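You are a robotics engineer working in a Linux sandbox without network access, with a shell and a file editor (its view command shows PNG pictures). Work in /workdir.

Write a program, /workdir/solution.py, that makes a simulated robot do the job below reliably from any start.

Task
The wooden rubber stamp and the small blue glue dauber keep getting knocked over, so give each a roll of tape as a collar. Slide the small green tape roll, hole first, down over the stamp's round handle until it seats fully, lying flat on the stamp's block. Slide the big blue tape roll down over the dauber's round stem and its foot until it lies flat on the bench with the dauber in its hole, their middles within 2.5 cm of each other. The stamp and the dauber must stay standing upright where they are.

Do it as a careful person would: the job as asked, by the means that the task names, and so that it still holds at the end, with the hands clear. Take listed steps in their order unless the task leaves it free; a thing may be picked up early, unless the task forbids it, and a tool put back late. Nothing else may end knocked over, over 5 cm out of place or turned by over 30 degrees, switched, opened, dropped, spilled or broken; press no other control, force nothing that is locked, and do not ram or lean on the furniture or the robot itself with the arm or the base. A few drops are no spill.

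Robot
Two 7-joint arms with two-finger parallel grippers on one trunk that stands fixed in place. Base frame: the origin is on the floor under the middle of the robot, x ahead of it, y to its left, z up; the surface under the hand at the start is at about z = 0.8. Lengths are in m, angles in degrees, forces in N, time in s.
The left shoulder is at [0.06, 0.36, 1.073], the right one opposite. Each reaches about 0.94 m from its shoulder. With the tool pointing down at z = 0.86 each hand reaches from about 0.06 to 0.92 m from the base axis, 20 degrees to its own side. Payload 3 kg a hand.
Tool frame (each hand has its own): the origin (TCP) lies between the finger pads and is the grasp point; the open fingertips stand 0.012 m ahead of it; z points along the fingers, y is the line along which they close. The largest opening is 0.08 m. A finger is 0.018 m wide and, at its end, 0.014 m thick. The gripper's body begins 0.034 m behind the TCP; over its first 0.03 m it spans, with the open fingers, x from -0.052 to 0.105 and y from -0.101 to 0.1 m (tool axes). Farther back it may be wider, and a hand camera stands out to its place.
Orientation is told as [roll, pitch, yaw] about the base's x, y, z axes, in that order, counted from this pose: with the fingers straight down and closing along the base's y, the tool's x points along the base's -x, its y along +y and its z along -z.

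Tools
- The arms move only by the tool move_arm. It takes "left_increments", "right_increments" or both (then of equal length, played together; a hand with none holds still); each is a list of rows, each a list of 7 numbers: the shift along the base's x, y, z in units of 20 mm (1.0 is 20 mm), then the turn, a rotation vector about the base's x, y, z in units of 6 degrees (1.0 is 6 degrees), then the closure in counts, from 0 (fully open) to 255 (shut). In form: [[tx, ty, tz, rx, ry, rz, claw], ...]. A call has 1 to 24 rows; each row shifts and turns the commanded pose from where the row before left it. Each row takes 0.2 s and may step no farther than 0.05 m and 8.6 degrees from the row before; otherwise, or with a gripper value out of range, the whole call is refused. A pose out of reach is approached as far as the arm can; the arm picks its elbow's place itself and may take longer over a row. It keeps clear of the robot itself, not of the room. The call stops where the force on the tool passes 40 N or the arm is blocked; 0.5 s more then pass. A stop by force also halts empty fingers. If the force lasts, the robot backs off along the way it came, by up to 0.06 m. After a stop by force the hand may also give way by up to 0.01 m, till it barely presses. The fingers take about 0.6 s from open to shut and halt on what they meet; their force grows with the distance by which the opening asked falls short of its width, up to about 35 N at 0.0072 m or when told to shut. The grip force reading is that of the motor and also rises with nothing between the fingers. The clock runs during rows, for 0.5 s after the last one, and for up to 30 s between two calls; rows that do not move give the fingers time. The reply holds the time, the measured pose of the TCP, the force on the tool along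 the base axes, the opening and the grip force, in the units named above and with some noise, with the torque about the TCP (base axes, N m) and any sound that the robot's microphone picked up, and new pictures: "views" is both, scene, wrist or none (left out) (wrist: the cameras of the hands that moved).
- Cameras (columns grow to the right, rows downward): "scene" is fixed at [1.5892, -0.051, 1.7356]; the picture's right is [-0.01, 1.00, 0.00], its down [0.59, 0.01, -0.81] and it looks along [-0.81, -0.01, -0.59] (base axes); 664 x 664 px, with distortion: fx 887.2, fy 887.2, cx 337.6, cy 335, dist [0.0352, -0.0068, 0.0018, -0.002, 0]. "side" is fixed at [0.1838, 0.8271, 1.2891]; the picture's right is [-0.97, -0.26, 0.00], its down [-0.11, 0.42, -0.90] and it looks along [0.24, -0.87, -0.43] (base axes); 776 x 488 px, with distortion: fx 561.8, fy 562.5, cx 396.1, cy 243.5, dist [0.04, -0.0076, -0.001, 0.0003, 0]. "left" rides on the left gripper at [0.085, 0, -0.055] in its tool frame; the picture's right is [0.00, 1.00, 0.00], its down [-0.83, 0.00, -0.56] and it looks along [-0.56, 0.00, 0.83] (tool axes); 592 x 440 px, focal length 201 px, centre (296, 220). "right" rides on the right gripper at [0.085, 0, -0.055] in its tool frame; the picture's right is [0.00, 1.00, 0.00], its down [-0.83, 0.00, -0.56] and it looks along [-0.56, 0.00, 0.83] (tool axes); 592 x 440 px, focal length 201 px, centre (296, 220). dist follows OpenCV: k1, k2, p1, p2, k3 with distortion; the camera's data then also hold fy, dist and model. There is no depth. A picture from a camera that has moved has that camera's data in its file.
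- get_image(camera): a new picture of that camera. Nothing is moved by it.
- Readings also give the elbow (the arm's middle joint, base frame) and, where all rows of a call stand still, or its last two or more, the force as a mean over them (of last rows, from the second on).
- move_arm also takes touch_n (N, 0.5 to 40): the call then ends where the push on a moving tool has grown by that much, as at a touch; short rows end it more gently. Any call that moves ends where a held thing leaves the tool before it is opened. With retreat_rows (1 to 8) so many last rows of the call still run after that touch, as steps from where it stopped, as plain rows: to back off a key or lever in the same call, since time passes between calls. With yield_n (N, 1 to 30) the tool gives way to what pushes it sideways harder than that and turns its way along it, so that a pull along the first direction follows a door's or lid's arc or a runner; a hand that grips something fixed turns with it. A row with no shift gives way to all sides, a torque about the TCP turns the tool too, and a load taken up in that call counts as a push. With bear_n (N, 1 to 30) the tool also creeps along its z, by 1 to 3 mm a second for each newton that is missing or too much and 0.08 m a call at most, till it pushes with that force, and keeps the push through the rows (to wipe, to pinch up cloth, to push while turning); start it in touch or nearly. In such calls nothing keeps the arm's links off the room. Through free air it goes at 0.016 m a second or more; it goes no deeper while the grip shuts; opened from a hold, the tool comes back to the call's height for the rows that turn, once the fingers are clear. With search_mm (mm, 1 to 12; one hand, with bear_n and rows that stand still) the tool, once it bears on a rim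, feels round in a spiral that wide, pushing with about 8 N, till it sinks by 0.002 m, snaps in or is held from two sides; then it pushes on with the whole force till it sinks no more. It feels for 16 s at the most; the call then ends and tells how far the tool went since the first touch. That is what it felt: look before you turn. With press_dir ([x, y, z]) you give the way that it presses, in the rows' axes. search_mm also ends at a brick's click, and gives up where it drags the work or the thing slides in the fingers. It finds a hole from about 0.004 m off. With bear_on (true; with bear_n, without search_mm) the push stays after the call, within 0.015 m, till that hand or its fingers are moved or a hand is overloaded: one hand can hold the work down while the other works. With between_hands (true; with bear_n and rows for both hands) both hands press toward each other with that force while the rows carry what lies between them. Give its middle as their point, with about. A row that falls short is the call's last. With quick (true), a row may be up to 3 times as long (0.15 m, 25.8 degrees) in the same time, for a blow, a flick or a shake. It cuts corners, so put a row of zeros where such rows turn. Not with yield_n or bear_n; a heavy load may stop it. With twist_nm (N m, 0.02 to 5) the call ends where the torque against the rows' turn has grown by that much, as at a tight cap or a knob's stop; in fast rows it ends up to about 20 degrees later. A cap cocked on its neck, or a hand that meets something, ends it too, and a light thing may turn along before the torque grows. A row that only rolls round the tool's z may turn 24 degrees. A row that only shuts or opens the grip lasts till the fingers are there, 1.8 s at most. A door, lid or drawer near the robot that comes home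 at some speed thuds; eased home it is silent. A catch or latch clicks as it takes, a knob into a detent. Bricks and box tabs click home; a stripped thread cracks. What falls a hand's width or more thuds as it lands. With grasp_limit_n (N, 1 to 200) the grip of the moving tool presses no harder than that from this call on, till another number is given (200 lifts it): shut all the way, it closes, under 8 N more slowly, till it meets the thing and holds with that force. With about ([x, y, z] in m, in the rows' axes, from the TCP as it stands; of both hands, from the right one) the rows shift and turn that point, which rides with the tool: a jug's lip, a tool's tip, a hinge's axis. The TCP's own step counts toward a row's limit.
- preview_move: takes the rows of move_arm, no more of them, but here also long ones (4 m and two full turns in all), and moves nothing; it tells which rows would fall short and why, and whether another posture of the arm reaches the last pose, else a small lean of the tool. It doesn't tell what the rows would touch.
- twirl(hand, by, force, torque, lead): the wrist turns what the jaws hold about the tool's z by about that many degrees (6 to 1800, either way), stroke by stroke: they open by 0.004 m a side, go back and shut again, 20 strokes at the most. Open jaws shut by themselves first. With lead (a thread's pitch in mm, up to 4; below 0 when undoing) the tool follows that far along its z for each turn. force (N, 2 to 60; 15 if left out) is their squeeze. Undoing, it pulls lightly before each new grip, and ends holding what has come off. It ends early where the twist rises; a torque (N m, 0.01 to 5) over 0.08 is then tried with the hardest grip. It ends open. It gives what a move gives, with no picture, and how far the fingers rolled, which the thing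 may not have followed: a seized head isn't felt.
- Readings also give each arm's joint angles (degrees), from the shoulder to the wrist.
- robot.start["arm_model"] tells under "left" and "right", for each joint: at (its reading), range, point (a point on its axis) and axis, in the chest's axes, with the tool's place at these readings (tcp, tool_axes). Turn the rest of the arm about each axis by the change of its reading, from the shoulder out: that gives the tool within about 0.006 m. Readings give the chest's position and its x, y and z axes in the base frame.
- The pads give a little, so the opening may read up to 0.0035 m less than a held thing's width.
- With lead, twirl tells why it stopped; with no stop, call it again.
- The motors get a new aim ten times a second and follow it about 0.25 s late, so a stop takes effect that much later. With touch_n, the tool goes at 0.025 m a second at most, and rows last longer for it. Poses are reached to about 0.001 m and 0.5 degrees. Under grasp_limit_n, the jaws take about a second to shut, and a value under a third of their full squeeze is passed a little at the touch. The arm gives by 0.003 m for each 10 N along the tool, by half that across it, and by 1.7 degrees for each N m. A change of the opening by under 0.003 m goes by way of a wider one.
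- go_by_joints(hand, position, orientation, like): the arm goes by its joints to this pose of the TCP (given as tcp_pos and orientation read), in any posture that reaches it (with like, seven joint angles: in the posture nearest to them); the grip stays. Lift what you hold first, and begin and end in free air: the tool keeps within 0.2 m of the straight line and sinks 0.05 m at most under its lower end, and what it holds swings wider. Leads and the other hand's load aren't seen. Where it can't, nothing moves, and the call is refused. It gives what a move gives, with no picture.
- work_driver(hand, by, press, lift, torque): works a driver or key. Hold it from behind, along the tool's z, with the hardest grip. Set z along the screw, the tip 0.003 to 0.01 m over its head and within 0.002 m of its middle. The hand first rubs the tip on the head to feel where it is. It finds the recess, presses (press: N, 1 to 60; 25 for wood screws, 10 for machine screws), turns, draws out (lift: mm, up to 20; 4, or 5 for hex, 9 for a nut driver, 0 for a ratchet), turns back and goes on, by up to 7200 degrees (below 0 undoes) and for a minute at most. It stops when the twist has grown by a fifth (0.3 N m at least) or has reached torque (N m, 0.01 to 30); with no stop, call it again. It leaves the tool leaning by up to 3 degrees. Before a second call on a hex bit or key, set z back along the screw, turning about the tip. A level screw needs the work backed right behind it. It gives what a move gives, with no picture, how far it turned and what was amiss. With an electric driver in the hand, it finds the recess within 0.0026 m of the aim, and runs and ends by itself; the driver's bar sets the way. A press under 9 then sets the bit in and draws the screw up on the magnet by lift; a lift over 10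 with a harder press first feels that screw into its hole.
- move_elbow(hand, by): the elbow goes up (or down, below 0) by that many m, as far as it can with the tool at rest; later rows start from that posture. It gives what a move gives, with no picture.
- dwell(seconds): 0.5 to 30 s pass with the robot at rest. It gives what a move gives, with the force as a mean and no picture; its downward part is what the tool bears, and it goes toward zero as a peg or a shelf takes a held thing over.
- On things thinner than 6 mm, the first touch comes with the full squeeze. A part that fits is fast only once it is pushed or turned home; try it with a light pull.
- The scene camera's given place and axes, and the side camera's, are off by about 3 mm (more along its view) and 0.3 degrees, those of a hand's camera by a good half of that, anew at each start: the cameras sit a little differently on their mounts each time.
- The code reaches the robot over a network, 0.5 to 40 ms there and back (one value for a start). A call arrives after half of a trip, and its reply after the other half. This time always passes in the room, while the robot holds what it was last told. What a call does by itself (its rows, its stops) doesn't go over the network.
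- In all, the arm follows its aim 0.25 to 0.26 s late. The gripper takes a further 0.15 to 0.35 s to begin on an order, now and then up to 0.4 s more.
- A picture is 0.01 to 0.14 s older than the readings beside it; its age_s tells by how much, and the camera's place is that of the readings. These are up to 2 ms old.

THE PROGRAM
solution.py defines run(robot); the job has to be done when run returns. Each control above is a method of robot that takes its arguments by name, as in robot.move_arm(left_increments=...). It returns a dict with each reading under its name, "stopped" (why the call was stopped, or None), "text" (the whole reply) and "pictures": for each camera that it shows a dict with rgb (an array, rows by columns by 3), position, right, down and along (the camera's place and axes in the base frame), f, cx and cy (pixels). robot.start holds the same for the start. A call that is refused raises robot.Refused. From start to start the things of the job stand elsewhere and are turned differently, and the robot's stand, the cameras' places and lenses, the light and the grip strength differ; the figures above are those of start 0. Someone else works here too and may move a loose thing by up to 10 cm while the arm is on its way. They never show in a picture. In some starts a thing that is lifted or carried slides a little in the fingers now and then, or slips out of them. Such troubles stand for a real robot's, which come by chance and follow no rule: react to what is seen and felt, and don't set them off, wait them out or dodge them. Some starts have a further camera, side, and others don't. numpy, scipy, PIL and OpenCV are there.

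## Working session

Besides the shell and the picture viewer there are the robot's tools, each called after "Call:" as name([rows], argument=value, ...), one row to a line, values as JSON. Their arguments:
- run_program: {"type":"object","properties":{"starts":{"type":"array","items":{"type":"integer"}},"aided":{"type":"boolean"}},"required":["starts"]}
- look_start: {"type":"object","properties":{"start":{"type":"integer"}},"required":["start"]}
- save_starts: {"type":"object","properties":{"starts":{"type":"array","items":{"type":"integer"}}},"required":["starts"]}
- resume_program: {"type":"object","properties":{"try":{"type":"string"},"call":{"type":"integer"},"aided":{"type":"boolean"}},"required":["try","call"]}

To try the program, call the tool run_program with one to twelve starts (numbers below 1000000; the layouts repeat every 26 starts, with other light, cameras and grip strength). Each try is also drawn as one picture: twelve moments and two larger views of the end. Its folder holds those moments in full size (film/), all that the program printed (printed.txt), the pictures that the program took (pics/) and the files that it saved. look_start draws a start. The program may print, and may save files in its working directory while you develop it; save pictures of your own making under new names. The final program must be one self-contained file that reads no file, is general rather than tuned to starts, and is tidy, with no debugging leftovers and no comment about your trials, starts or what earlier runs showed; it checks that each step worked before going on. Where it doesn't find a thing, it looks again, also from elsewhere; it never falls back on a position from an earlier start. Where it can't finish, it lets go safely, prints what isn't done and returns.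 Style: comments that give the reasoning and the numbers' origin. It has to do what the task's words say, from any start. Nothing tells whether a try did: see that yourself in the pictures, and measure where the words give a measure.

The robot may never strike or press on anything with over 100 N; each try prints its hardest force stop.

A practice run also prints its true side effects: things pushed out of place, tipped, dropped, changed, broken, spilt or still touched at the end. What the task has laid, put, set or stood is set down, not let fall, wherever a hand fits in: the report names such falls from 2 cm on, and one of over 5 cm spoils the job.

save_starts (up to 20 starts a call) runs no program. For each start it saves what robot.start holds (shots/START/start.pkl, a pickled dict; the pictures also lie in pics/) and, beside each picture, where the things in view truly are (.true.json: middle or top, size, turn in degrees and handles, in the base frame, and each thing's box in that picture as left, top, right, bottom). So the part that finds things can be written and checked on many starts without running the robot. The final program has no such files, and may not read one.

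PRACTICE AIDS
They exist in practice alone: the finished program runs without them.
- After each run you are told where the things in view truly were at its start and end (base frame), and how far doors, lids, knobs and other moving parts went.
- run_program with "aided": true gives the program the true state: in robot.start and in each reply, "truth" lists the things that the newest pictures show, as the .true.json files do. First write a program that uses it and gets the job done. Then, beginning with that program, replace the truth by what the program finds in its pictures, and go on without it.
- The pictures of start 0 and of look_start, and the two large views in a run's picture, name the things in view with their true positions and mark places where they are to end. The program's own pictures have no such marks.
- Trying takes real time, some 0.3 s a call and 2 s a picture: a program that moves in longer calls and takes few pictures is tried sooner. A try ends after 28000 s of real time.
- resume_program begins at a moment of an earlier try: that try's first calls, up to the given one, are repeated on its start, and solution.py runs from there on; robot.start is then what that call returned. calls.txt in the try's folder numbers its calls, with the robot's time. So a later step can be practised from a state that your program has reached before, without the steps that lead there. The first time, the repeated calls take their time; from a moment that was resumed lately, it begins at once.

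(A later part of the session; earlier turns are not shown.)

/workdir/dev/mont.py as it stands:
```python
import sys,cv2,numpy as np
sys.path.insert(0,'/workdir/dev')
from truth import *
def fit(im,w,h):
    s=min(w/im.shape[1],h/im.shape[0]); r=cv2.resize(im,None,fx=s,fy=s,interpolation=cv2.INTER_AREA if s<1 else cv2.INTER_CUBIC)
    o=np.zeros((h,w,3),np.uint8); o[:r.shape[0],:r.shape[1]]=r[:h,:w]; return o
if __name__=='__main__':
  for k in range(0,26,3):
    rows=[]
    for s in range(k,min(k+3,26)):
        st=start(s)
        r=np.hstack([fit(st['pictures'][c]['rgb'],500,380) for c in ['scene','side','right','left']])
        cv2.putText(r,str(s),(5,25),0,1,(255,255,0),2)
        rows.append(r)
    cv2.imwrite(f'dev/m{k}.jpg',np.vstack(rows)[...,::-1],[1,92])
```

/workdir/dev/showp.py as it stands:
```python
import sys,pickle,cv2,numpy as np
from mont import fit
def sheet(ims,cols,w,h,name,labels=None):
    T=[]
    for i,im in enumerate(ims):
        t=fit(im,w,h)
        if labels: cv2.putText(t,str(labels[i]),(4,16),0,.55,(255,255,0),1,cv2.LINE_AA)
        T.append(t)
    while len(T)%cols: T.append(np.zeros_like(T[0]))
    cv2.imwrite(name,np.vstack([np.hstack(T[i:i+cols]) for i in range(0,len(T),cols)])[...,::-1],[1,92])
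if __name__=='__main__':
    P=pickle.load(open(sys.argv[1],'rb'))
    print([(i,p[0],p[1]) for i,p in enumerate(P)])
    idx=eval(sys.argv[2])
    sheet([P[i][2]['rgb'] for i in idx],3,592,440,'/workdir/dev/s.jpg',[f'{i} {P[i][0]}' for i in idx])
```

Call:
run_program(starts=[5,31,57,83], aided=true)

```text
start 5: the program ran to its end; ended at 46 s after 52 calls; force stops 0; side effects: none; picture: runs/007_start5/film.png
truly, at the start (base frame, m): insulating tape middle [0.447, -0.334, 0.809], turned 141.0 degrees; rubber stamp middle [0.631, -0.039, 0.839], turned 93.0 degrees; masking tape middle [0.567, 0.306, 0.812], turned 87.0 degrees; steel bench top top [0.838, -0.025, 0.8], turned -90.0 degrees; press platen middle [0.851, -0.393, 0.946], slid to -0.0 (shut 0.0, open 0.07); pine blank middle [0.772, -0.07, 0.834], turned -88.0 degrees; blue glue dauber middle [0.473, 0.036, 0.826], turned -90.0 degrees; pine blank middle [0.771, -0.07, 0.822], turned -88.0 degrees; clamp pad middle [0.727, -0.484, 0.83], slid to -0.0 (shut 0.0, open 0.03); pine blank middle [0.772, -0.07, 0.81], turned -90.0 degrees; fittings drawer middle [0.556, -0.307, 0.675], slid to 0.0 (shut 0.0, open 0.34); blue parts box middle [0.77, -0.012, 0.822], turned -90.0 degrees; pine blank middle [0.769, 0.045, 0.834], turned -89.0 degrees; cork pad middle [0.765, 0.198, 0.811], turned -90.0 degrees; cork pad middle [0.766, 0.196, 0.808], turned -93.0 degrees; cork pad middle [0.765, 0.199, 0.805], turned -88.0 degrees
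truly, at the end (base frame, m): insulating tape middle [0.632, -0.037, 0.826], turned 96.0 degrees; rubber stamp middle [0.631, -0.038, 0.839], turned 93.0 degrees; masking tape middle [0.472, 0.036, 0.812], turned 82.0 degrees; steel bench top top [0.838, -0.025, 0.8], turned -90.0 degrees; blue glue dauber middle [0.473, 0.032, 0.826], turned -90.0 degrees; pine blank middle [0.769, 0.045, 0.834], turned -89.0 degrees; tools drawer middle [0.557, 0.257, 0.675], slid to 0.0 (shut 0.0, open 0.34); pine blank middle [0.77, 0.047, 0.822], turned -91.0 degrees; pine blank middle [0.77, 0.045, 0.81], turned -88.0 degrees; blue parts box middle [0.77, -0.012, 0.822], turned -90.0 degrees; cork pad middle [0.765, 0.198, 0.811], turned -90.0 degrees; cork pad middle [0.766, 0.196, 0.808], turned -93.0 degrees; green cork tray middle [0.765, 0.198, 0.809], turned -90.0 degrees; cork pad middle [0.765, 0.199, 0.805], turned -88.0 degrees; pine blank middle [0.772, -0.07, 0.834], turned -88.0 degrees; pine blank middle [0.771, -0.07, 0.822], turned -88.0 degrees
truly, parts that move: press platen slides from 0 (shut) to 70 (open) mm: -0 at the start, -0 to -0 on the way, -0 at the end; clamp pad slides from 0 (shut) to 30 (open) mm: -0 at the start, -0 to -0 on the way, -0 at the end; fittings drawer slides from 0 (shut) to 340 (open) mm: 0 at the start, 0 to 0 on the way, 0 at the end; packing drawer slides from 0 (shut) to 340 (open) mm: 0 at the start, 0 to 0 on the way, 0 at the end; tools drawer slides from 0 (shut) to 340 (open) mm: 0 at the start, 0 to 0 on the way, 0 at the end; stock drawer slides from 0 (shut) to 340 (open) mm: 0 at the start, 0 to 0 on the way, 0 at the end
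-136.] 87.0 tilt 0 0.0799
go left [0.567 0.353 0.87 ] (0, 0, 0) -> 30.6 [ 2.5  0.  -1. ] [0.0, 0.1, 0.0] [0.3, 0.6, -0.1] 0.0421 0.1 [-0.3, 13.2, 1.1, 135.6, -0.4, 31.3, 1.0] None {}
    B masking tape [0.567, 0.306, 0.812] rel [ -3. -47. -57.] 87.0 tilt 0 0.0421
go left [0.567 0.353 0.87 ] (0, 0, 0) -> 31.4 [ 2.5  0.  -1. ] [0.0, 0.1, 0.0] [-0.1, -0.2, 0.4] 0.0421 0.1 [-0.3, 13.2, 1.1, 135.6, -0.4, 31.3, 1.0] None {}
go left [0.567 0.353 0.822] (0, 0, 0) -> 32.7 [ 1.4 -0.1 -0.2] [0.0, 0.1, 0.0] [0.2, -0.5, -0.3] 0.0421 0.0 [-0.2, 19.7, 0.9, 135.3, -0.7, 25.1, 1.2] None {}
    B masking tape [0.567, 0.306, 0.812] rel [ -1. -47. -10.] 87.0 tilt 0 0.0421
go left [0.567 0.353 0.822] (0, 0, 0) -> 34.4 [ 1.4 -0.1 -0.1] [0.0, 0.1, 0.0] [0.1, -0.1, 0.3] 0.0184 43.0 [-0.2, 19.7, 0.9, 135.4, -0.7, 25.1, 1.2] None {}
    Bc masking tape [0.568, 0.306, 0.813] rel [ -0. -47.  -9.] 89.0 tilt 0 0.0184
go left [0.567 0.353 0.9  ] (0, 0, 0) -> 35.7 [-1.7 -0.8 -1.3] [0.1, 0.2, 0.0] [0.5, 0.0, -0.6] 0.0184 43.0 [-0.2, 8.8, 1.1, 136.2, -0.4, 35.3, 1.2] None {}
    Bh masking tape [0.565, 0.306, 0.889] rel [ -0. -46. -10.] 89.0 tilt 0 0.0184
go left [0.533 0.083 0.9  ] (0, 0, 0) -> 38.3 [-0.5  0.3  0.8] [0.1, 0.1, 0.0] [-0.6, 0.3, -0.3] 0.018 42.7 [18.7, 14.6, 11.6, 127.5, -4.7, 38.4, 33.6] None {}
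    Bh masking tape [0.532, 0.037, 0.89] rel [ -0. -46. -11.] 82.0 tilt 0 0.018
go left [0.473 0.083 0.885] (0, 0, 0) -> 39.4 [-0.3  0.2  1.9] [0.1, 0.1, 0.0] [0.1, -0.6, -0.7] 0.018 43.1 [20.4, 9.4, 13.2, 138.0, -3.9, 33.1, 36.7] None {}
    Bh masking tape [0.471, 0.037, 0.876] rel [ -2. -46. -11.] 82.0 tilt 0 0.018
go left [0.473 0.083 0.818] (0, 0, 0) -> 43.0 [-0.1 -0.1  5.1] [0.0, 0.1, 0.0] [0.3, 0.5, 1.4] 0.018 42.9 [21.9, 18.7, 10.9, 137.4, -8.3, 24.5, 39.8] stopped in row 14 (left hand): the force on the tool changed by as much as was asked; the commanded pose now lies on the row's line, as far along as the tool got {}
    Bh masking tape [0.472, 0.036, 0.813] rel [ -1. -47. -10.] 82.0 tilt 0 0.018
go left [0.4729 0.0829 0.8231] (0, 0, 0) -> 44.2 [0. 0. 0.] [0.1, 0.1, 0.0] [0.3, 0.1, 0.1] 0.0247 0.1 [21.9, 18.7, 10.9, 137.4, -8.3, 24.5, 39.8] None {}
    Bo masking tape [0.472, 0.036, 0.812] rel [ -1. -47. -11.] 82.0 tilt 0 0.0247
go left [0.473 0.083 0.92 ] (0, 0, 0) -> 45.8 [-0.7 -0.2  0.2] [-0.1, -0.1, 0.0] [-0.2, -0.2, -0.6] 0.0247 0.0 [20.1, 4.9, 13.7, 137.6, -1.9, 37.5, 35.3] None {}
    Bo masking tape [0.472, 0.036, 0.812] rel [  -0.  -47. -108.] 82.0 tilt 0 0.0247

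start 31: the program ran to its end; ended at 45 s after 52 calls; force stops 0; side effects: none; picture: runs/007_start31/film.png
truly, at the start (base frame, m): insulating tape middle [0.447, -0.334, 0.809], turned 141.0 degrees; rubber stamp middle [0.631, -0.039, 0.839], turned 93.0 degrees; masking tape middle [0.567, 0.306, 0.812], turned 87.0 degrees; steel bench top top [0.838, -0.025, 0.8], turned -90.0 degrees; cork pad middle [0.765, 0.198, 0.811], turned -90.0 degrees; cork pad middle [0.766, 0.196, 0.808], turned -93.0 degrees; press platen middle [0.851, -0.393, 0.946], slid to -0.0 (shut 0.0, open 0.07); cork pad middle [0.765, 0.199, 0.805], turned -88.0 degrees; clamp pad middle [0.727, -0.484, 0.83], slid to -0.0 (shut 0.0, open 0.03); green cork tray middle [0.765, 0.198, 0.809], turned -90.0 degrees; grooved pine coaster middle [0.755, 0.338, 0.806], turned -82.0 degrees; fittings drawer middle [0.556, -0.307, 0.675], slid to 0.0 (shut 0.0, open 0.34); blue glue dauber middle [0.473, 0.036, 0.826], turned -90.0 degrees; pine blank middle [0.772, -0.07, 0.834], turned -88.0 degrees; pine blank middle [0.769, 0.045, 0.834], turned -89.0 degrees; pine blank middle [0.771, -0.07, 0.822], turned -88.0 degrees
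truly, at the end (base frame, m): insulating tape middle [0.631, -0.039, 0.826], turned 101.0 degrees; rubber stamp middle [0.631, -0.039, 0.839], turned 93.0 degrees; masking tape middle [0.473, 0.036, 0.812], turned 87.0 degrees; steel bench top top [0.838, -0.025, 0.8], turned -90.0 degrees; blue glue dauber middle [0.473, 0.031, 0.826], turned -90.0 degrees; pine blank middle [0.769, 0.045, 0.834], turned -89.0 degrees; tools drawer middle [0.557, 0.257, 0.675], slid to 0.0 (shut 0.0, open 0.34); pine blank middle [0.77, 0.047, 0.822], turned -91.0 degrees; pine blank middle [0.77, 0.045, 0.81], turned -88.0 degrees; blue parts box middle [0.77, -0.012, 0.822], turned -90.0 degrees; cork pad middle [0.765, 0.198, 0.811], turned -90.0 degrees; cork pad middle [0.766, 0.196, 0.808], turned -93.0 degrees; green cork tray middle [0.765, 0.198, 0.809], turned -90.0 degrees; cork pad middle [0.765, 0.199, 0.805], turned -88.0 degrees; pine blank middle [0.772, -0.07, 0.834], turned -88.0 degrees; pine blank middle [0.771, -0.07, 0.822], turned -88.0 degrees
truly, parts that move: press platen slides from 0 (shut) to 70 (open) mm: -0 at the start, -0 to -0 on the way, -0 at the end; clamp pad slides from 0 (shut) to 30 (open) mm: -0 at the start, -0 to -0 on the way, -0 at the end; fittings drawer slides from 0 (shut) to 340 (open) mm: 0 at the start, 0 to 0 on the way, 0 at the end; packing drawer slides from 0 (shut) to 340 (open) mm: 0 at the start, 0 to 0 on the way, 0 at the end; tools drawer slides from 0 (shut) to 340 (open) mm: 0 at the start, 0 to 0 on the way, 0 at the end; stock drawer slides from 0 (shut) to 340 (open) mm: 0 at the start, 0 to 0 on the way, 0 at the end
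6. -138.] 87.0 tilt 0 0.0802
go left [0.567 0.353 0.87 ] (0, 0, 0) -> 29.7 [-0.7  0.4 -0.5] [0.0, 0.0, 0.0] [-0.3, -0.2, 0.4] 0.042 0.0 [-0.7, 12.7, 1.4, 136.3, -0.5, 31.0, 1.1] None {}
    B masking tape [0.567, 0.306, 0.812] rel [  1. -47. -57.] 87.0 tilt 0 0.042
go left [0.567 0.353 0.87 ] (0, 0, 0) -> 30.4 [-0.7  0.4 -0.6] [0.0, 0.0, 0.0] [0.8, -0.7, 0.1] 0.042 0.0 [-0.7, 12.7, 1.4, 136.3, -0.5, 31.0, 1.1] None {}
go left [0.567 0.353 0.822] (0, 0, 0) -> 31.8 [-0.3  0.2  0.3] [0.0, 0.0, 0.0] [-0.2, 0.0, 0.1] 0.042 0.1 [-0.6, 19.5, 1.2, 135.7, -0.8, 24.8, 1.3] None {}
    B masking tape [0.567, 0.306, 0.812] rel [  0. -47. -10.] 87.0 tilt 0 0.042
go left [0.567 0.353 0.822] (0, 0, 0) -> 33.4 [-0.3  0.2  0.4] [0.0, 0.0, 0.0] [-0.5, 0.7, 1.1] 0.0187 42.1 [-0.5, 19.5, 1.2, 135.8, -0.9, 24.7, 1.4] None {}
    Bc masking tape [0.567, 0.307, 0.813] rel [  0. -46.  -9.] 87.0 tilt 0 0.0187
go left [0.567 0.353 0.9  ] (0, 0, 0) -> 34.7 [ 0.1 -0.6 -0.3] [0.0, 0.1, 0.0] [0.6, -0.2, -1.6] 0.0187 41.7 [-0.6, 8.9, 1.5, 135.9, -0.4, 35.3, 1.2] None {}
    Bh masking tape [0.567, 0.306, 0.89] rel [ -0. -46. -10.] 87.0 tilt 0 0.0187
go left [0.533 0.083 0.9  ] (0, 0, 0) -> 37.2 [-0.1  0.2 -0.1] [0.1, 0.0, -0.1] [-0.2, 1.2, -0.8] 0.0187 42.4 [18.4, 14.7, 11.9, 127.5, -5.0, 38.2, 33.8] None {}
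    Bh masking tape [0.533, 0.037, 0.89] rel [  0. -46. -10.] 87.0 tilt 0 0.0187
go left [0.473 0.083 0.885] (0, 0, 0) -> 38.4 [ 0.6 -0.2 -0.6] [0.0, 0.0, 0.0] [-0.1, -1.5, -2.4] 0.0187 41.9 [20.1, 9.8, 13.4, 137.9, -4.3, 32.6, 36.9] None {}
    Bh masking tape [0.474, 0.036, 0.875] rel [  0. -47.  -9.] 87.0 tilt 0 0.0187
go left [0.473 0.083 0.818] (0, 0, 0) -> 41.9 [ 0.2 -0.3  4.5] [0.0, 0.0, 0.0] [-0.4, 0.3, 0.4] 0.0187 41.5 [21.7, 18.8, 11.0, 137.5, -8.7, 24.3, 40.1] stopped in row 14 (left hand): the force on the tool changed by as much as was asked; the commanded pose now lies on the row's line, as far along as the tool got {}
    Bh masking tape [0.473, 0.036, 0.813] rel [ -0. -47. -10.] 87.0 tilt 0 0.0187
go left [0.4732 0.0827 0.8225] (0, 0, 0) -> 43.0 [0. 0. 0.] [0.0, 0.0, 0.0] [0.1, 0.6, 0.7] 0.0253 0.0 [21.7, 18.8, 11.0, 137.5, -8.7, 24.3, 40.1] None {}
    Bo masking tape [0.473, 0.036, 0.812] rel [ -0. -47. -10.] 87.0 tilt 0 0.0253
go left [0.473 0.083 0.92 ] (0, 0, 0) -> 44.5 [0.6 0.3 0.4] [0.0, -0.1, 0.0] [0.7, 0.5, -0.7] 0.0253 0.1 [19.7, 5.1, 14.0, 137.4, -2.1, 37.7, 35.3] None {}
    Bo masking tape [0.473, 0.036, 0.812] rel [  -1.  -47. -108.] 87.0 tilt 0 0.0253

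start 57: the program ran to its end; ended at 46 s after 52 calls; force stops 0; side effects: none; picture: runs/007_start57/film.png
truly, at the start (base frame, m): insulating tape middle [0.447, -0.334, 0.809], turned 141.0 degrees; rubber stamp middle [0.631, -0.039, 0.839], turned 93.0 degrees; masking tape middle [0.567, 0.306, 0.812], turned 87.0 degrees; steel bench top top [0.838, -0.025, 0.8], turned -90.0 degrees; blue glue dauber middle [0.473, 0.036, 0.826], turned -90.0 degrees; press platen middle [0.851, -0.393, 0.946], slid to -0.0 (shut 0.0, open 0.07); pine blank middle [0.772, -0.07, 0.834], turned -88.0 degrees; pine blank middle [0.771, -0.07, 0.822], turned -88.0 degrees; pine blank middle [0.772, -0.07, 0.81], turned -90.0 degrees; blue parts box middle [0.77, -0.012, 0.822], turned -90.0 degrees; clamp pad middle [0.727, -0.484, 0.83], slid to -0.0 (shut 0.0, open 0.03); pine blank middle [0.769, 0.045, 0.834], turned -89.0 degrees; cork pad middle [0.765, 0.198, 0.811], turned -90.0 degrees; cork pad middle [0.766, 0.196, 0.808], turned -93.0 degrees; cork pad middle [0.765, 0.199, 0.805], turned -88.0 degrees; green cork tray middle [0.765, 0.198, 0.809], turned -90.0 degrees
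truly, at the end (base frame, m): insulating tape middle [0.631, -0.039, 0.826], turned 101.0 degrees; rubber stamp middle [0.631, -0.039, 0.839], turned 93.0 degrees; masking tape middle [0.473, 0.036, 0.812], turned 87.0 degrees; steel bench top top [0.838, -0.025, 0.8], turned -90.0 degrees; blue glue dauber middle [0.473, 0.036, 0.826], turned -90.0 degrees; pine blank middle [0.769, 0.045, 0.834], turned -89.0 degrees; tools drawer middle [0.556, 0.257, 0.675], slid to 0.0 (shut 0.0, open 0.34); pine blank middle [0.77, 0.047, 0.822], turned -90.0 degrees; pine blank middle [0.77, 0.045, 0.81], turned -88.0 degrees; blue parts box middle [0.77, -0.012, 0.822], turned -90.0 degrees; cork pad middle [0.765, 0.198, 0.811], turned -90.0 degrees; cork pad middle [0.766, 0.196, 0.808], turned -93.0 degrees; green cork tray middle [0.765, 0.198, 0.809], turned -90.0 degrees; cork pad middle [0.765, 0.199, 0.805], turned -88.0 degrees; pine blank middle [0.772, -0.07, 0.834], turned -88.0 degrees; pine blank middle [0.771, -0.07, 0.822], turned -88.0 degrees
truly, parts that move: press platen slides from 0 (shut) to 70 (open) mm: -0 at the start, -0 to -0 on the way, -0 at the end; clamp pad slides from 0 (shut) to 30 (open) mm: -0 at the start, -0 to -0 on the way, -0 at the end; fittings drawer slides from 0 (shut) to 340 (open) mm: 0 at the start, 0 to 0 on the way, 0 at the end; packing drawer slides from 0 (shut) to 340 (open) mm: 0 at the start, 0 to 0 on the way, 0 at the end; tools drawer slides from 0 (shut) to 340 (open) mm: 0 at the start, 0 to 0 on the way, 0 at the end; stock drawer slides from 0 (shut) to 340 (open) mm: 0 at the start, 0 to 0 on the way, 0 at the end
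2] rel [   1.  -47. -140.] 87.0 tilt 0 0.08
go left [0.567 0.353 0.87 ] (0, 0, 0) -> 30.6 [0.8 0.7 1.3] [-0.1, 0.1, 0.0] [-0.3, 0.6, 0.5] 0.042 0.1 [6.9, 12.7, -6.0, 136.0, 2.6, 31.5, -1.2] None {}
    B masking tape [0.567, 0.306, 0.812] rel [ -1. -48. -59.] 87.0 tilt 0 0.042
go left [0.567 0.353 0.87 ] (0, 0, 0) -> 31.4 [0.9 0.6 1.4] [-0.1, 0.1, 0.0] [0.7, -1.1, 0.3] 0.042 0.1 [6.9, 12.7, -6.0, 136.0, 2.6, 31.5, -1.2] None {}
go left [0.567 0.353 0.822] (0, 0, 0) -> 32.7 [0.2 0.2 0.9] [-0.1, 0.0, 0.0] [0.0, -0.6, 0.7] 0.042 0.1 [6.2, 19.5, -5.0, 135.7, 4.1, 25.0, -2.3] None {}
    B masking tape [0.567, 0.306, 0.812] rel [ -0. -47. -11.] 87.0 tilt 0 0.042
go left [0.567 0.353 0.822] (0, 0, 0) -> 34.6 [0.3 0.2 0.4] [-0.1, 0.0, 0.0] [0.0, 0.2, -0.1] 0.0188 27.1 [6.2, 19.6, -5.0, 135.7, 4.2, 24.9, -2.3] None {}
    Bc masking tape [0.567, 0.307, 0.813] rel [ -0. -46.  -9.] 87.0 tilt 0 0.0188
go left [0.567 0.353 0.9  ] (0, 0, 0) -> 35.9 [ 0.1  0.2 -0.2] [0.0, 0.1, 0.0] [0.6, 0.3, -0.8] 0.0188 27.1 [7.0, 8.9, -6.1, 135.8, 1.6, 35.4, -0.4] None {}
    Bh masking tape [0.567, 0.307, 0.89] rel [ -0. -46. -10.] 87.0 tilt 0 0.0188
go left [0.533 0.083 0.9  ] (0, 0, 0) -> 38.5 [-0.5  0.9 -0.6] [0.0, 0.0, 0.0] [0.9, -0.1, -0.8] 0.0188 26.9 [25.0, 14.5, 5.3, 127.7, -2.2, 38.0, 31.8] None {}
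    Bh masking tape [0.532, 0.037, 0.889] rel [ -0. -47. -10.] 87.0 tilt 0 0.0188
go left [0.473 0.083 0.885] (0, 0, 0) -> 39.6 [0.  0.5 0.1] [0.0, 0.0, 0.0] [-0.2, 0.3, -1.2] 0.0188 26.9 [26.9, 9.4, 6.8, 138.1, -2.1, 32.6, 35.3] None {}
    Bh masking tape [0.473, 0.037, 0.875] rel [  0. -47. -10.] 87.0 tilt 0 0.0188
go left [0.473 0.083 0.818] (0, 0, 0) -> 43.1 [ 0.7 -0.1  4.4] [0.0, 0.1, 0.0] [0.2, -0.2, -0.5] 0.0185 27.3 [27.6, 18.6, 5.7, 137.5, -4.4, 24.2, 36.9] stopped in row 14 (left hand): the force on the tool changed by as much as was asked; the commanded pose now lies on the row's line, as far along as the tool got {}
    Bh masking tape [0.473, 0.036, 0.813] rel [ -1. -47.  -9.] 87.0 tilt 0 0.0185
go left [0.4737 0.0829 0.8224] (0, 0, 0) -> 44.4 [0. 0. 0.] [0.0, 0.1, 0.0] [0.1, -0.5, 0.1] 0.0255 0.0 [27.6, 18.6, 5.7, 137.5, -4.3, 24.2, 36.9] None {}
    Bo masking tape [0.473, 0.036, 0.812] rel [ -1. -47. -10.] 87.0 tilt 0 0.0255
go left [0.473 0.083 0.92 ] (0, 0, 0) -> 45.9 [ 0.1 -0.2 -0.2] [0.0, 0.0, 0.0] [0.1, 0.4, -0.2] 0.0255 0.1 [26.5, 5.0, 7.3, 137.4, -1.0, 37.7, 34.6] None {}
    Bo masking tape [0.473, 0.036, 0.812] rel [  -0.  -47. -108.] 87.0 tilt 0 0.0255

start 83: the program ran to its end; ended at 37 s after 42 calls; force stops 0; side effects: none; picture: runs/007_start83/film.png
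truly, at the start (base frame, m): insulating tape middle [0.447, -0.334, 0.809], turned 141.0 degrees; rubber stamp middle [0.631, -0.039, 0.839], turned 93.0 degrees; masking tape middle [0.567, 0.306, 0.812], turned 87.0 degrees; steel bench top top [0.838, -0.025, 0.8], turned -90.0 degrees; blue glue dauber middle [0.473, 0.036, 0.826], turned -90.0 degrees; cork pad middle [0.765, 0.198, 0.811], turned -90.0 degrees; cork pad middle [0.766, 0.196, 0.808], turned -93.0 degrees; press platen middle [0.851, -0.393, 0.946], slid to -0.0 (shut 0.0, open 0.07); cork pad middle [0.765, 0.199, 0.805], turned -88.0 degrees; green cork tray middle [0.765, 0.198, 0.809], turned -90.0 degrees; pine blank middle [0.772, -0.07, 0.834], turned -88.0 degrees; grooved pine coaster middle [0.755, 0.338, 0.806], turned -82.0 degrees; pine blank middle [0.769, 0.045, 0.834], turned -89.0 degrees; pine blank middle [0.771, -0.07, 0.822], turned -88.0 degrees; pine blank middle [0.77, 0.047, 0.822], turned -91.0 degrees; pine blank middle [0.772, -0.07, 0.81], turned -90.0 degrees
truly, at the end (base frame, m): insulating tape middle [0.465, -0.406, 0.809], turned 139.0 degrees; rubber stamp middle [0.631, -0.039, 0.839], turned 93.0 degrees; masking tape middle [0.472, 0.037, 0.812], turned 86.0 degrees; steel bench top top [0.838, -0.025, 0.8], turned -90.0 degrees; blue glue dauber middle [0.473, 0.031, 0.826], turned -90.0 degrees; pine blank middle [0.769, 0.045, 0.834], turned -89.0 degrees; tools drawer middle [0.557, 0.257, 0.675], slid to 0.0 (shut 0.0, open 0.34); pine blank middle [0.77, 0.047, 0.822], turned -91.0 degrees; blue parts box middle [0.77, -0.012, 0.822], turned -90.0 degrees; cork pad middle [0.765, 0.198, 0.811], turned -90.0 degrees; cork pad middle [0.766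, 0.196, 0.808], turned -93.0 degrees; green cork tray middle [0.765, 0.198, 0.809], turned -90.0 degrees; cork pad middle [0.765, 0.199, 0.805], turned -88.0 degrees; pine blank middle [0.772, -0.07, 0.834], turned -88.0 degrees; pine blank middle [0.771, -0.07, 0.822], turned -88.0 degrees; pine blank middle [0.772, -0.07, 0.81], turned -90.0 degrees
truly, parts that move: press platen slides from 0 (shut) to 70 (open) mm: -0 at the start, -0 to -0 on the way, -0 at the end; clamp pad slides from 0 (shut) to 30 (open) mm: -0 at the start, -0 to -0 on the way, -0 at the end; tools drawer slides from 0 (shut) to 340 (open) mm: 0 at the start, 0 to 0 on the way, 0 at the end; fittings drawer slides from 0 (shut) to 340 (open) mm: 0 at the start, 0 to 0 on the way, 0 at the end; packing drawer slides from 0 (shut) to 340 (open) mm: 0 at the start, 0 to 0 on the way, 0 at the end
136.] 87.0 tilt 0 0.08
go left [0.567 0.353 0.87 ] (0, 0, 0) -> 21.7 [ 0.2 -1.7 -1.3] [-0.1, 0.1, 0.0] [-0.5, 0.5, -0.4] 0.0421 0.1 [4.4, 13.0, -3.3, 136.0, 1.6, 31.0, -0.2] None {}
    B masking tape [0.567, 0.306, 0.812] rel [ -0. -45. -57.] 87.0 tilt 0 0.0421
go left [0.567 0.353 0.87 ] (0, 0, 0) -> 22.5 [ 0.3 -1.7 -1.2] [-0.1, 0.0, 0.0] [0.2, 0.0, -1.1] 0.0421 0.1 [4.4, 13.0, -3.3, 136.0, 1.6, 31.0, -0.1] None {}
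go left [0.567 0.353 0.822] (0, 0, 0) -> 23.9 [-1.2 -0.4 -0.2] [-0.1, 0.1, 0.0] [0.5, 0.8, -0.3] 0.0421 0.0 [3.9, 19.5, -2.8, 135.9, 2.4, 24.8, -0.9] None {}
    B masking tape [0.567, 0.306, 0.812] rel [  1. -47. -10.] 87.0 tilt 0 0.0421
go left [0.567 0.353 0.822] (0, 0, 0) -> 25.1 [-1.3 -0.3 -0.1] [-0.1, 0.0, 0.0] [-0.2, -0.3, 0.3] 0.0185 26.1 [3.9, 19.5, -2.8, 135.9, 2.4, 24.7, -1.0] None {}
    Bc masking tape [0.565, 0.306, 0.813] rel [ -1. -47.  -9.] 86.0 tilt 0 0.0185
go left [0.567 0.353 0.9  ] (0, 0, 0) -> 26.4 [-0.7  0.  -0.5] [0.0, 0.1, 0.0] [0.4, -0.2, -1.6] 0.0185 26.4 [4.3, 8.7, -3.5, 136.0, 0.9, 35.3, 0.1] None {}
    Bh masking tape [0.566, 0.307, 0.89] rel [ -0. -46.  -9.] 86.0 tilt 0 0.0185
go left [0.533 0.083 0.9  ] (0, 0, 0) -> 29.0 [0.6 0.2 0.4] [0.1, 0.1, 0.0] [0.6, 0.7, -0.8] 0.0185 26.1 [22.7, 14.6, 7.6, 127.4, -3.2, 38.4, 32.5] None {}
    Bh masking tape [0.533, 0.037, 0.891] rel [ -1. -46.  -9.] 86.0 tilt 0 0.0185
go left [0.473 0.083 0.885] (0, 0, 0) -> 30.2 [0.5 0.8 0.2] [0.0, 0.0, 0.0] [0.0, -0.1, -1.7] 0.0185 26.1 [24.4, 9.5, 9.1, 138.0, -2.8, 32.7, 35.7] None {}
    Bh masking tape [0.473, 0.037, 0.876] rel [ -1. -47.  -9.] 86.0 tilt 0 0.0185
go left [0.473 0.083 0.818] (0, 0, 0) -> 33.8 [-0.1  0.1  3.8] [0.0, 0.0, 0.0] [1.0, -1.0, 0.7] 0.0186 26.2 [25.5, 18.6, 7.6, 137.6, -5.9, 24.1, 38.1] stopped in row 14 (left hand): the force on the tool changed by as much as was asked; the commanded pose now lies on the row's line, as far along as the tool got {}
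    Bh masking tape [0.472, 0.037, 0.813] rel [ -1. -46.  -9.] 86.0 tilt 0 0.0186
go left [0.4729 0.0831 0.8218] (0, 0, 0) -> 35.0 [ 0.  -0.1  0. ] [0.0, 0.1, 0.0] [-0.4, -0.5, -0.1] 0.0256 0.1 [25.5, 18.7, 7.6, 137.6, -5.9, 24.1, 38.1] None {}
    Bo masking tape [0.472, 0.037, 0.812] rel [ -1. -46. -10.] 86.0 tilt 0 0.0256
go left [0.473 0.083 0.92 ] (0, 0, 0) -> 36.5 [ 0.7 -0.3  0.8] [0.0, 0.0, 0.0] [0.7, 0.4, 0.1] 0.0256 0.0 [24.1, 5.0, 9.7, 137.3, -1.4, 37.8, 34.8] None {}
    Bo masking tape [0.472, 0.037, 0.812] rel [  -2.  -46. -109.] 86.0 tilt 0 0.0256
```

```bash
cd /workdir/runs; head -28 007_start5/printed.txt | cut -c1-200 | sed 's/insulating tape//; s/None {}//'; echo; head -14 007_start83/printed.txt | cut -c1-200| sed 's/insulating tape//; s/None {}//'; for s in 31 57; do grep -A11 -m1 "0.897\]" 007_start$s/printed.txt | cut -c1-125; done; python3 -c "
import pickle
for s in (5,31,57,83):
    P=pickle.load(open(f'007_start{s}/pics.pkl','rb'))
    print([(p[0],p[3]['left_tcp_pos'][2],t['centre'][1],t['tilt']) for p in P[-4:] for t in p[3]['truth'] if 'daub' in t['name']])
"; cd ..; python3 dev/showp.py runs/007_start5/pics.pkl "[2,6,7,8,9,11]" >/dev/null
```

```text
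go right [ 0.447 -0.334  0.95 ] (0, 45, -60) -> 2.5 [ 1.  -0.1  0.5] [-0.3, 45.1, -60.3] [0.2, -0.2, -0.5] 0.08 0.0 [-4.1, 1.4, -6.9, 137.8, 33.4, 76.9, 30.6] 
    G  [0.447, -0.334, 0.809] rel [  -1.    0. -141.] 141.0 tilt 0 0.08
go right [ 0.447 -0.334  0.87 ] (0, 45, -60) -> 3.5 [1.4 0.9 0.6] [-0.2, 45.2, -60.0] [-0.5, 0.4, 0.7] 0.08 0.1 [-3.8, 12.1, -6.0, 138.1, 37.1, 68.1, 23.8] 
    G  [0.447, -0.334, 0.809] rel [ -1.  -1. -62.] 141.0 tilt 0 0.08
go right [ 0.447 -0.334  0.87 ] (0, 45, -60) -> 4.2 [ 1.6  1.1 -0.8] [-0.3, 45.1, -60.1] [0.1, 0.1, 0.5] 0.08 0.0 [-3.7, 12.1, -6.0, 138.2, 37.1, 67.9, 23.8] 
go right [ 0.447 -0.334  0.818] (0, 45, -60) -> 5.6 [ 0.6  1.7 -2.3] [-0.2, 45.1, -60.1] [-0.3, 0.5, -0.1] 0.08 0.0 [-3.9, 20.1, -4.9, 136.9, 40.2, 62.6, 19.2] 
    G  [0.447, -0.334, 0.809] rel [-1. -2. -7.] 141.0 tilt 0 0.08
go right [ 0.447 -0.334  0.818] (0, 45, -60) -> 7.4 [ 0.6  1.8 -2.4] [-0.2, 45.0, -60.1] [0.6, -0.7, -0.6] 0.0604 42.8 [-3.8, 20.0, -4.9, 137.0, 40.2, 62.5, 19.2] 
    Gc  [0.448, -0.333, 0.81] rel [ 0. -1. -6.] 141.0 tilt 0 0.0604
go right [ 0.447 -0.334  0.91 ] (0, 45, -60) -> 9.0 [ 0.5  1.8 -1.2] [-0.3, 45.0, -60.2] [0.3, -0.1, -0.9] 0.0596 39.8 [-3.9, 6.4, -6.3, 138.6, 35.2, 71.9, 27.2] 
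    Gh  [0.447, -0.332, 0.903] rel [-1.  0. -6.] 137.0 tilt 0 0.0596
go right [ 0.621 -0.099  0.91 ] (0, 45, -100) -> 11.6 [ 0.9 -2.6 -2.1] [-0.5, 44.9, -100.4] [0.3, -0.2, -0.1] 0.0598 38.7 [12.0, 21.6, 7.4, 120.3, 71.8, 38.0, 59.3] 
    GS  [0.622, -0.1, 0.902] rel [ 0.  2. -6.] 96.0 tilt 0 0.0598
go right [ 0.631 -0.039  0.9  ] (0, 45, -100) -> 12.9 [ 2.   1.8 -1.5] [-0.4, 44.9, -100.3] [0.1, -1.1, 0.5] 0.0598 39.3 [16.2, 27.2, 9.7, 113.6, 72.1, 33.4, 63.2] 
    GS  [0.633, -0.036, 0.893] rel [ 0.  1. -5.] 96.0 tilt 0 0.0598
go right [ 0.631 -0.039  0.897] (0, 45, -100) -> 13.7 [ 1.4  1.9 -0.3] [-0.4, 44.9, -100.3] [-0.4, -0.1, -0.3] 0.0598 38.9 [16.1, 27.4, 9.8, 113.6, 72.4, 33.3, 62.8] 
go right [ 0.631 -0.039  0.892] (0, 45, -100) -> 14.6 [ 1.5  1.7 -0.7] [-0.4, 44.9, -100.3] [-0.7, 0.1, -0.7] 0.0598 39.5 [16.0, 28.1, 10.0, 113.4, 72.9, 33.1, 62.1] 
go right [ 0.631 -0.039  0.887] (0, 45, -100) -> 15.5 [ 1.4  0.3 -0.2] [-0.4, 44.9, -100.3] [0.6, 1.1, -0.3] 0.0598 38.6 [15.8, 28.5, 10.0, 113.4, 73.3, 33.0, 61.4] 
go right [ 0.631 -0.039  0.882] (0, 45, -100) -> 16.4 [ 1.3  0.5 -0.4] [-0.4, 44.9, -100.2] [0.6, -0.5, -0.4] 0.0598 39.2 [15.8, 29.1, 10.2, 113.2, 73.7, 32.8, 60.8] 
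go right [ 0.631 -0.039  0.877] (0, 45, -100) -> 17.4 [ 1.4  0.4 -0.7] [-0.4, 44.9, -100.3] [0.6, -0.3, -0.8] 0.0598 38.8 [15.7, 29.8, 10.3, 113.0, 74.2, 32.5, 60.1] 
go right [ 0.631 -0.039  0.872] (0, 45, -100) -> 18.3 [ 1.1  0.5 -0.6] [-0.4, 44.9, -100.3] [0.8, 0.7, -0.2] 0.0598 38.2 [15.6, 30.4, 10.4, 112.8, 74.6, 32.3, 59.4] 
    GS  [0.632, -0.037, 0.865] rel [-0.  2. -6.] 96.0 tilt 0 0.0598
go right [ 0.631 -0.039  0.83 ] (0, 45, -100) -> 21.3 [0.8 0.4 2.5] [-0.4, 44.9, -100.3] [0.3, 0.2, 0.7] 0.0598 38.8 [15.0, 35.3, 11.4, 110.9, 77.8, 30.8, 54.6] stopped in row 11 (right hand): the for
    GS  [0.632, -0.037, 0.827] rel [ 0.  2. -6.] 96.0 tilt 0 0.0598
go right [ 0.6318 -0.0386  0.8325] (0, 45, -100) -> 22.6 [-0.9 -0.3  0.1] [0.1, 45.3, -99.9] [-0.1, -0.3, 0.0] 0.0801 0.0 [14.7, 35.2, 11.7, 111.1, 78.6, 30.7, 53.4] 
    Go  [0.632, -0.037, 0.826] rel [ 1.  2. -7.] 96.0 tilt 0 0.0801
go right [ 0.631 -0.039  0.92 ] (0, 45, -100) -> 24.1 [ 0.7 -1.6 -0.3] [0.5, 44.9, -99.7] [-0.7, -0.7, -0.1] 0.0801 0.0 [15.7, 24.4, 9.9, 114.9, 70.7, 33.8, 64.8] 
    Go  [0.632, -0.037, 0.826] rel [  0.   4. -94.] 96.0 tilt 0 0.0801

go right [ 0.447 -0.334  0.95 ] (0, 45, -60) -> 2.5 [0.8 0.1 0. ] [0.0, 45.0, -60.3] [-0.4, -0.3, 0.0] 0.08 0.1 [-3.8, 1.3, -7.2, 138.1, 33.6, 76.4, 30.5] 
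    G  [0.447, -0.334, 0.809] rel [  -1.   -0. -141.] 141.0 tilt 0 0.08
go right [ 0.447 -0.334  0.87 ] (0, 45, -60) -> 3.5 [ 0.6 -1.4 -1.2] [0.1, 45.0, -60.0] [0.5, -0.1, 0.0] 0.08 0.1 [-3.6, 12.1, -6.5, 138.3, 37.2, 67.7, 23.3] 
    G  [0.454, -0.361, 0.81] rel [  6. -26. -59.] 141.0 tilt 0 0.08
go right [ 0.454 -0.361  0.87 ] (0, 45, -60) -> 4.3 [ 0.4 -1.1 -0.8] [0.0, 44.9, -60.1] [0.3, -0.4, -0.1] 0.08 0.1 [-5.3, 13.5, -8.0, 135.9, 35.1, 69.6, 22.2] 
go right [ 0.454 -0.361  0.818] (0, 45, -60) -> 5.7 [ 1.1 -1.1  4.1] [-0.1, 43.5, -60.4] [-2.4, 1.2, 12.9] 0.08 0.1 [-5.0, 19.8, -7.2, 135.4, 37.5, 63.6, 19.0] 
    G  [0.465, -0.406, 0.811] rel [ 10. -44. -11.] 139.0 tilt 3 0.08
go right [ 0.454 -0.361  0.818] (0, 45, -60) -> 7.0 [ 0.9 -0.9  3.9] [0.1, 43.4, -60.2] [-1.4, 2.2, 12.9] 0.0 20.1 [-5.0, 19.7, -7.1, 135.6, 37.6, 63.4, 18.8] 
    Gc  [0.465, -0.406, 0.81] rel [ 10. -44. -12.] 139.0 tilt 2 0.0
go right [ 0.454 -0.361  0.91 ] (0, 45, -60) -> 8.7 [ 0.3 -0.8  1.1] [0.2, 44.8, -60.2] [-0.5, 0.0, -0.1] 0.0 20.6 [-5.5, 7.7, -8.4, 136.2, 33.2, 73.8, 25.6] 
    Gh  [0.465, -0.406, 0.809] rel [  11.  -44. -102.] 139.0 tilt 0 0.0
go right [ 0.621 -0.099  0.91 ] (0, 45, -100) -> 11.6 [ 0.9 -0.1 -0.8] [0.0, 44.9, -100.2] [-0.2, 1.4, 0.2] 0.0 20.0 [12.4, 21.4, 7.3, 120.4, 72.2, 37.6, 59.1] 
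    GS  [0.465, -0.406, 0.809] rel [-157. -307. -100.] 139.0 tilt 0 0.0
go right [ 0.631 -0.039  0.9  ] (0, 45, -100) -> 13.0 [1.5 0.  0. ] [0.0, 44.9, -100.2] [-0.3, -1.2, -1.0] 0.0 20.6 [16.3, 26.9, 9.5, 114.0, 72.5, 33.3, 62.8] 
go right [ 0.631 -0.039  0.897] (0, 45, -100) -> 13.3 [-0.8  0.7  0.1] [-0.2, 45.1, -100.2] [-0.1, -0.4, 0.2] 0.0603 41.6 [15
go right [ 0.631 -0.039  0.892] (0, 45, -100) -> 14.2 [-0.5  0.4  0.3] [-0.2, 45.1, -100.2] [0.2, -0.6, 0.0] 0.0603 41.9 [15.
go right [ 0.631 -0.039  0.887] (0, 45, -100) -> 15.1 [-0.5  0.5  0. ] [-0.2, 45.1, -100.2] [0.2, 0.0, -0.3] 0.0603 41.5 [15.
go right [ 0.631 -0.039  0.882] (0, 45, -100) -> 16.0 [-0.4  0.3  0.1] [-0.2, 45.1, -100.2] [-0.5, 0.3, -0.6] 0.0603 41.2 [15
go right [ 0.631 -0.039  0.877] (0, 45, -100) -> 16.9 [0.2 0.1 0.1] [-0.2, 45.1, -100.2] [-0.8, -0.4, -0.5] 0.0603 42.1 [15.2
go right [ 0.631 -0.039  0.872] (0, 45, -100) -> 17.8 [0.1 0.1 0. ] [-0.2, 45.1, -100.1] [0.5, -1.0, 0.2] 0.0603 41.9 [15.1, 
    GS insulating tape [0.631, -0.039, 0.863] rel [-0. -0. -9.] 101.0 tilt 0 0.0603
go right [ 0.631 -0.039  0.83 ] (0, 45, -100) -> 20.7 [-0.2  0.   5. ] [-0.2, 45.1, -100.2] [0.5, 0.5, -0.3] 0.0603 42.3 [14.
    GS insulating tape [0.631, -0.039, 0.827] rel [ 0.  0. -8.] 101.0 tilt 0 0.0603
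go right [ 0.6308 -0.039   0.835 ] (0, 45, -100) -> 21.9 [-0.1  0.1  0.1] [0.4, 44.8, -99.7] [-0.5, 0.4, 0.2] 0.0798 0.0 [14.
    Go insulating tape [0.631, -0.039, 0.826] rel [ 0. -0. -9.] 101.0 tilt 0 0.0798
go right [ 0.631 -0.039  0.92 ] (0, 45, -100) -> 23.4 [-0.5 -0.3 -0.2] [0.4, 44.8, -99.8] [-0.1, -0.3, -1.0] 0.0798 0.0 [15.6
go right [ 0.631 -0.039  0.897] (0, 45, -100) -> 13.5 [-0.1  0.2 -0.4] [0.0, 44.9, -100.2] [-0.1, 0.5, -1.2] 0.0606 27.1 [15.
go right [ 0.631 -0.039  0.892] (0, 45, -100) -> 14.5 [ 0.3 -0.2  0. ] [0.1, 44.9, -100.1] [0.2, 0.6, -0.7] 0.0606 26.4 [15.8
go right [ 0.631 -0.039  0.887] (0, 45, -100) -> 15.4 [ 0.2 -0.1  0. ] [0.1, 44.9, -100.1] [0.7, 0.2, -0.5] 0.0606 26.7 [15.7
go right [ 0.631 -0.039  0.882] (0, 45, -100) -> 16.3 [ 0.2  0.1 -0.2] [0.0, 44.9, -100.2] [0.3, 0.9, 0.0] 0.0606 26.2 [15.6,
go right [ 0.631 -0.039  0.877] (0, 45, -100) -> 17.2 [ 0.5  0.  -0.2] [0.0, 44.9, -100.1] [-0.2, -0.6, -0.5] 0.0606 26.5 [15
go right [ 0.631 -0.039  0.872] (0, 45, -100) -> 18.2 [ 0.3  0.  -0.2] [0.0, 44.9, -100.1] [-0.2, -0.5, -0.2] 0.0606 26.5 [15
    GS insulating tape [0.631, -0.039, 0.864] rel [-0.  0. -8.] 101.0 tilt 0 0.0606
go right [ 0.631 -0.039  0.83 ] (0, 45, -100) -> 21.1 [ 0.1 -0.2  4.3] [0.0, 45.0, -100.1] [-0.3, 0.4, 0.3] 0.0606 26.8 [14.8
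    GS insulating tape [0.631, -0.039, 0.827] rel [-0.  0. -7.] 101.0 tilt 0 0.0606
go right [ 0.6311 -0.0392  0.8343] (0, 45, -100) -> 22.4 [ 0.  -0.1  0. ] [0.0, 45.0, -100.2] [-0.6, -0.3, -0.3] 0.08 0.1 [14
    Go insulating tape [0.631, -0.039, 0.826] rel [-0.  0. -8.] 101.0 tilt 0 0.08
go right [ 0.631 -0.039  0.92 ] (0, 45, -100) -> 23.9 [ 0.1 -0.3 -0.6] [0.0, 44.9, -100.2] [-0.1, 0.0, -0.2] 0.08 0.0 [15.8, 
[('Bh', 0.8869, 0.036, 0), ('Bh', 0.8231, 0.036, 0), ('Bo', 0.8231, 0.032, 0), ('Bo', 0.9202, 0.032, 0)]
[('Bh', 0.8844, 0.036, 0), ('Bh', 0.8225, 0.036, 0), ('Bo', 0.8225, 0.031, 0), ('Bo', 0.9204, 0.031, 0)]
[('Bh', 0.8851, 0.036, 0), ('Bh', 0.8224, 0.036, 0), ('Bo', 0.8224, 0.036, 0), ('Bo', 0.9198, 0.036, 0)]
[('Bh', 0.8852, 0.036, 0), ('Bh', 0.8218, 0.036, 0), ('Bo', 0.8218, 0.031, 0), ('Bo', 0.9208, 0.031, 0)]
```

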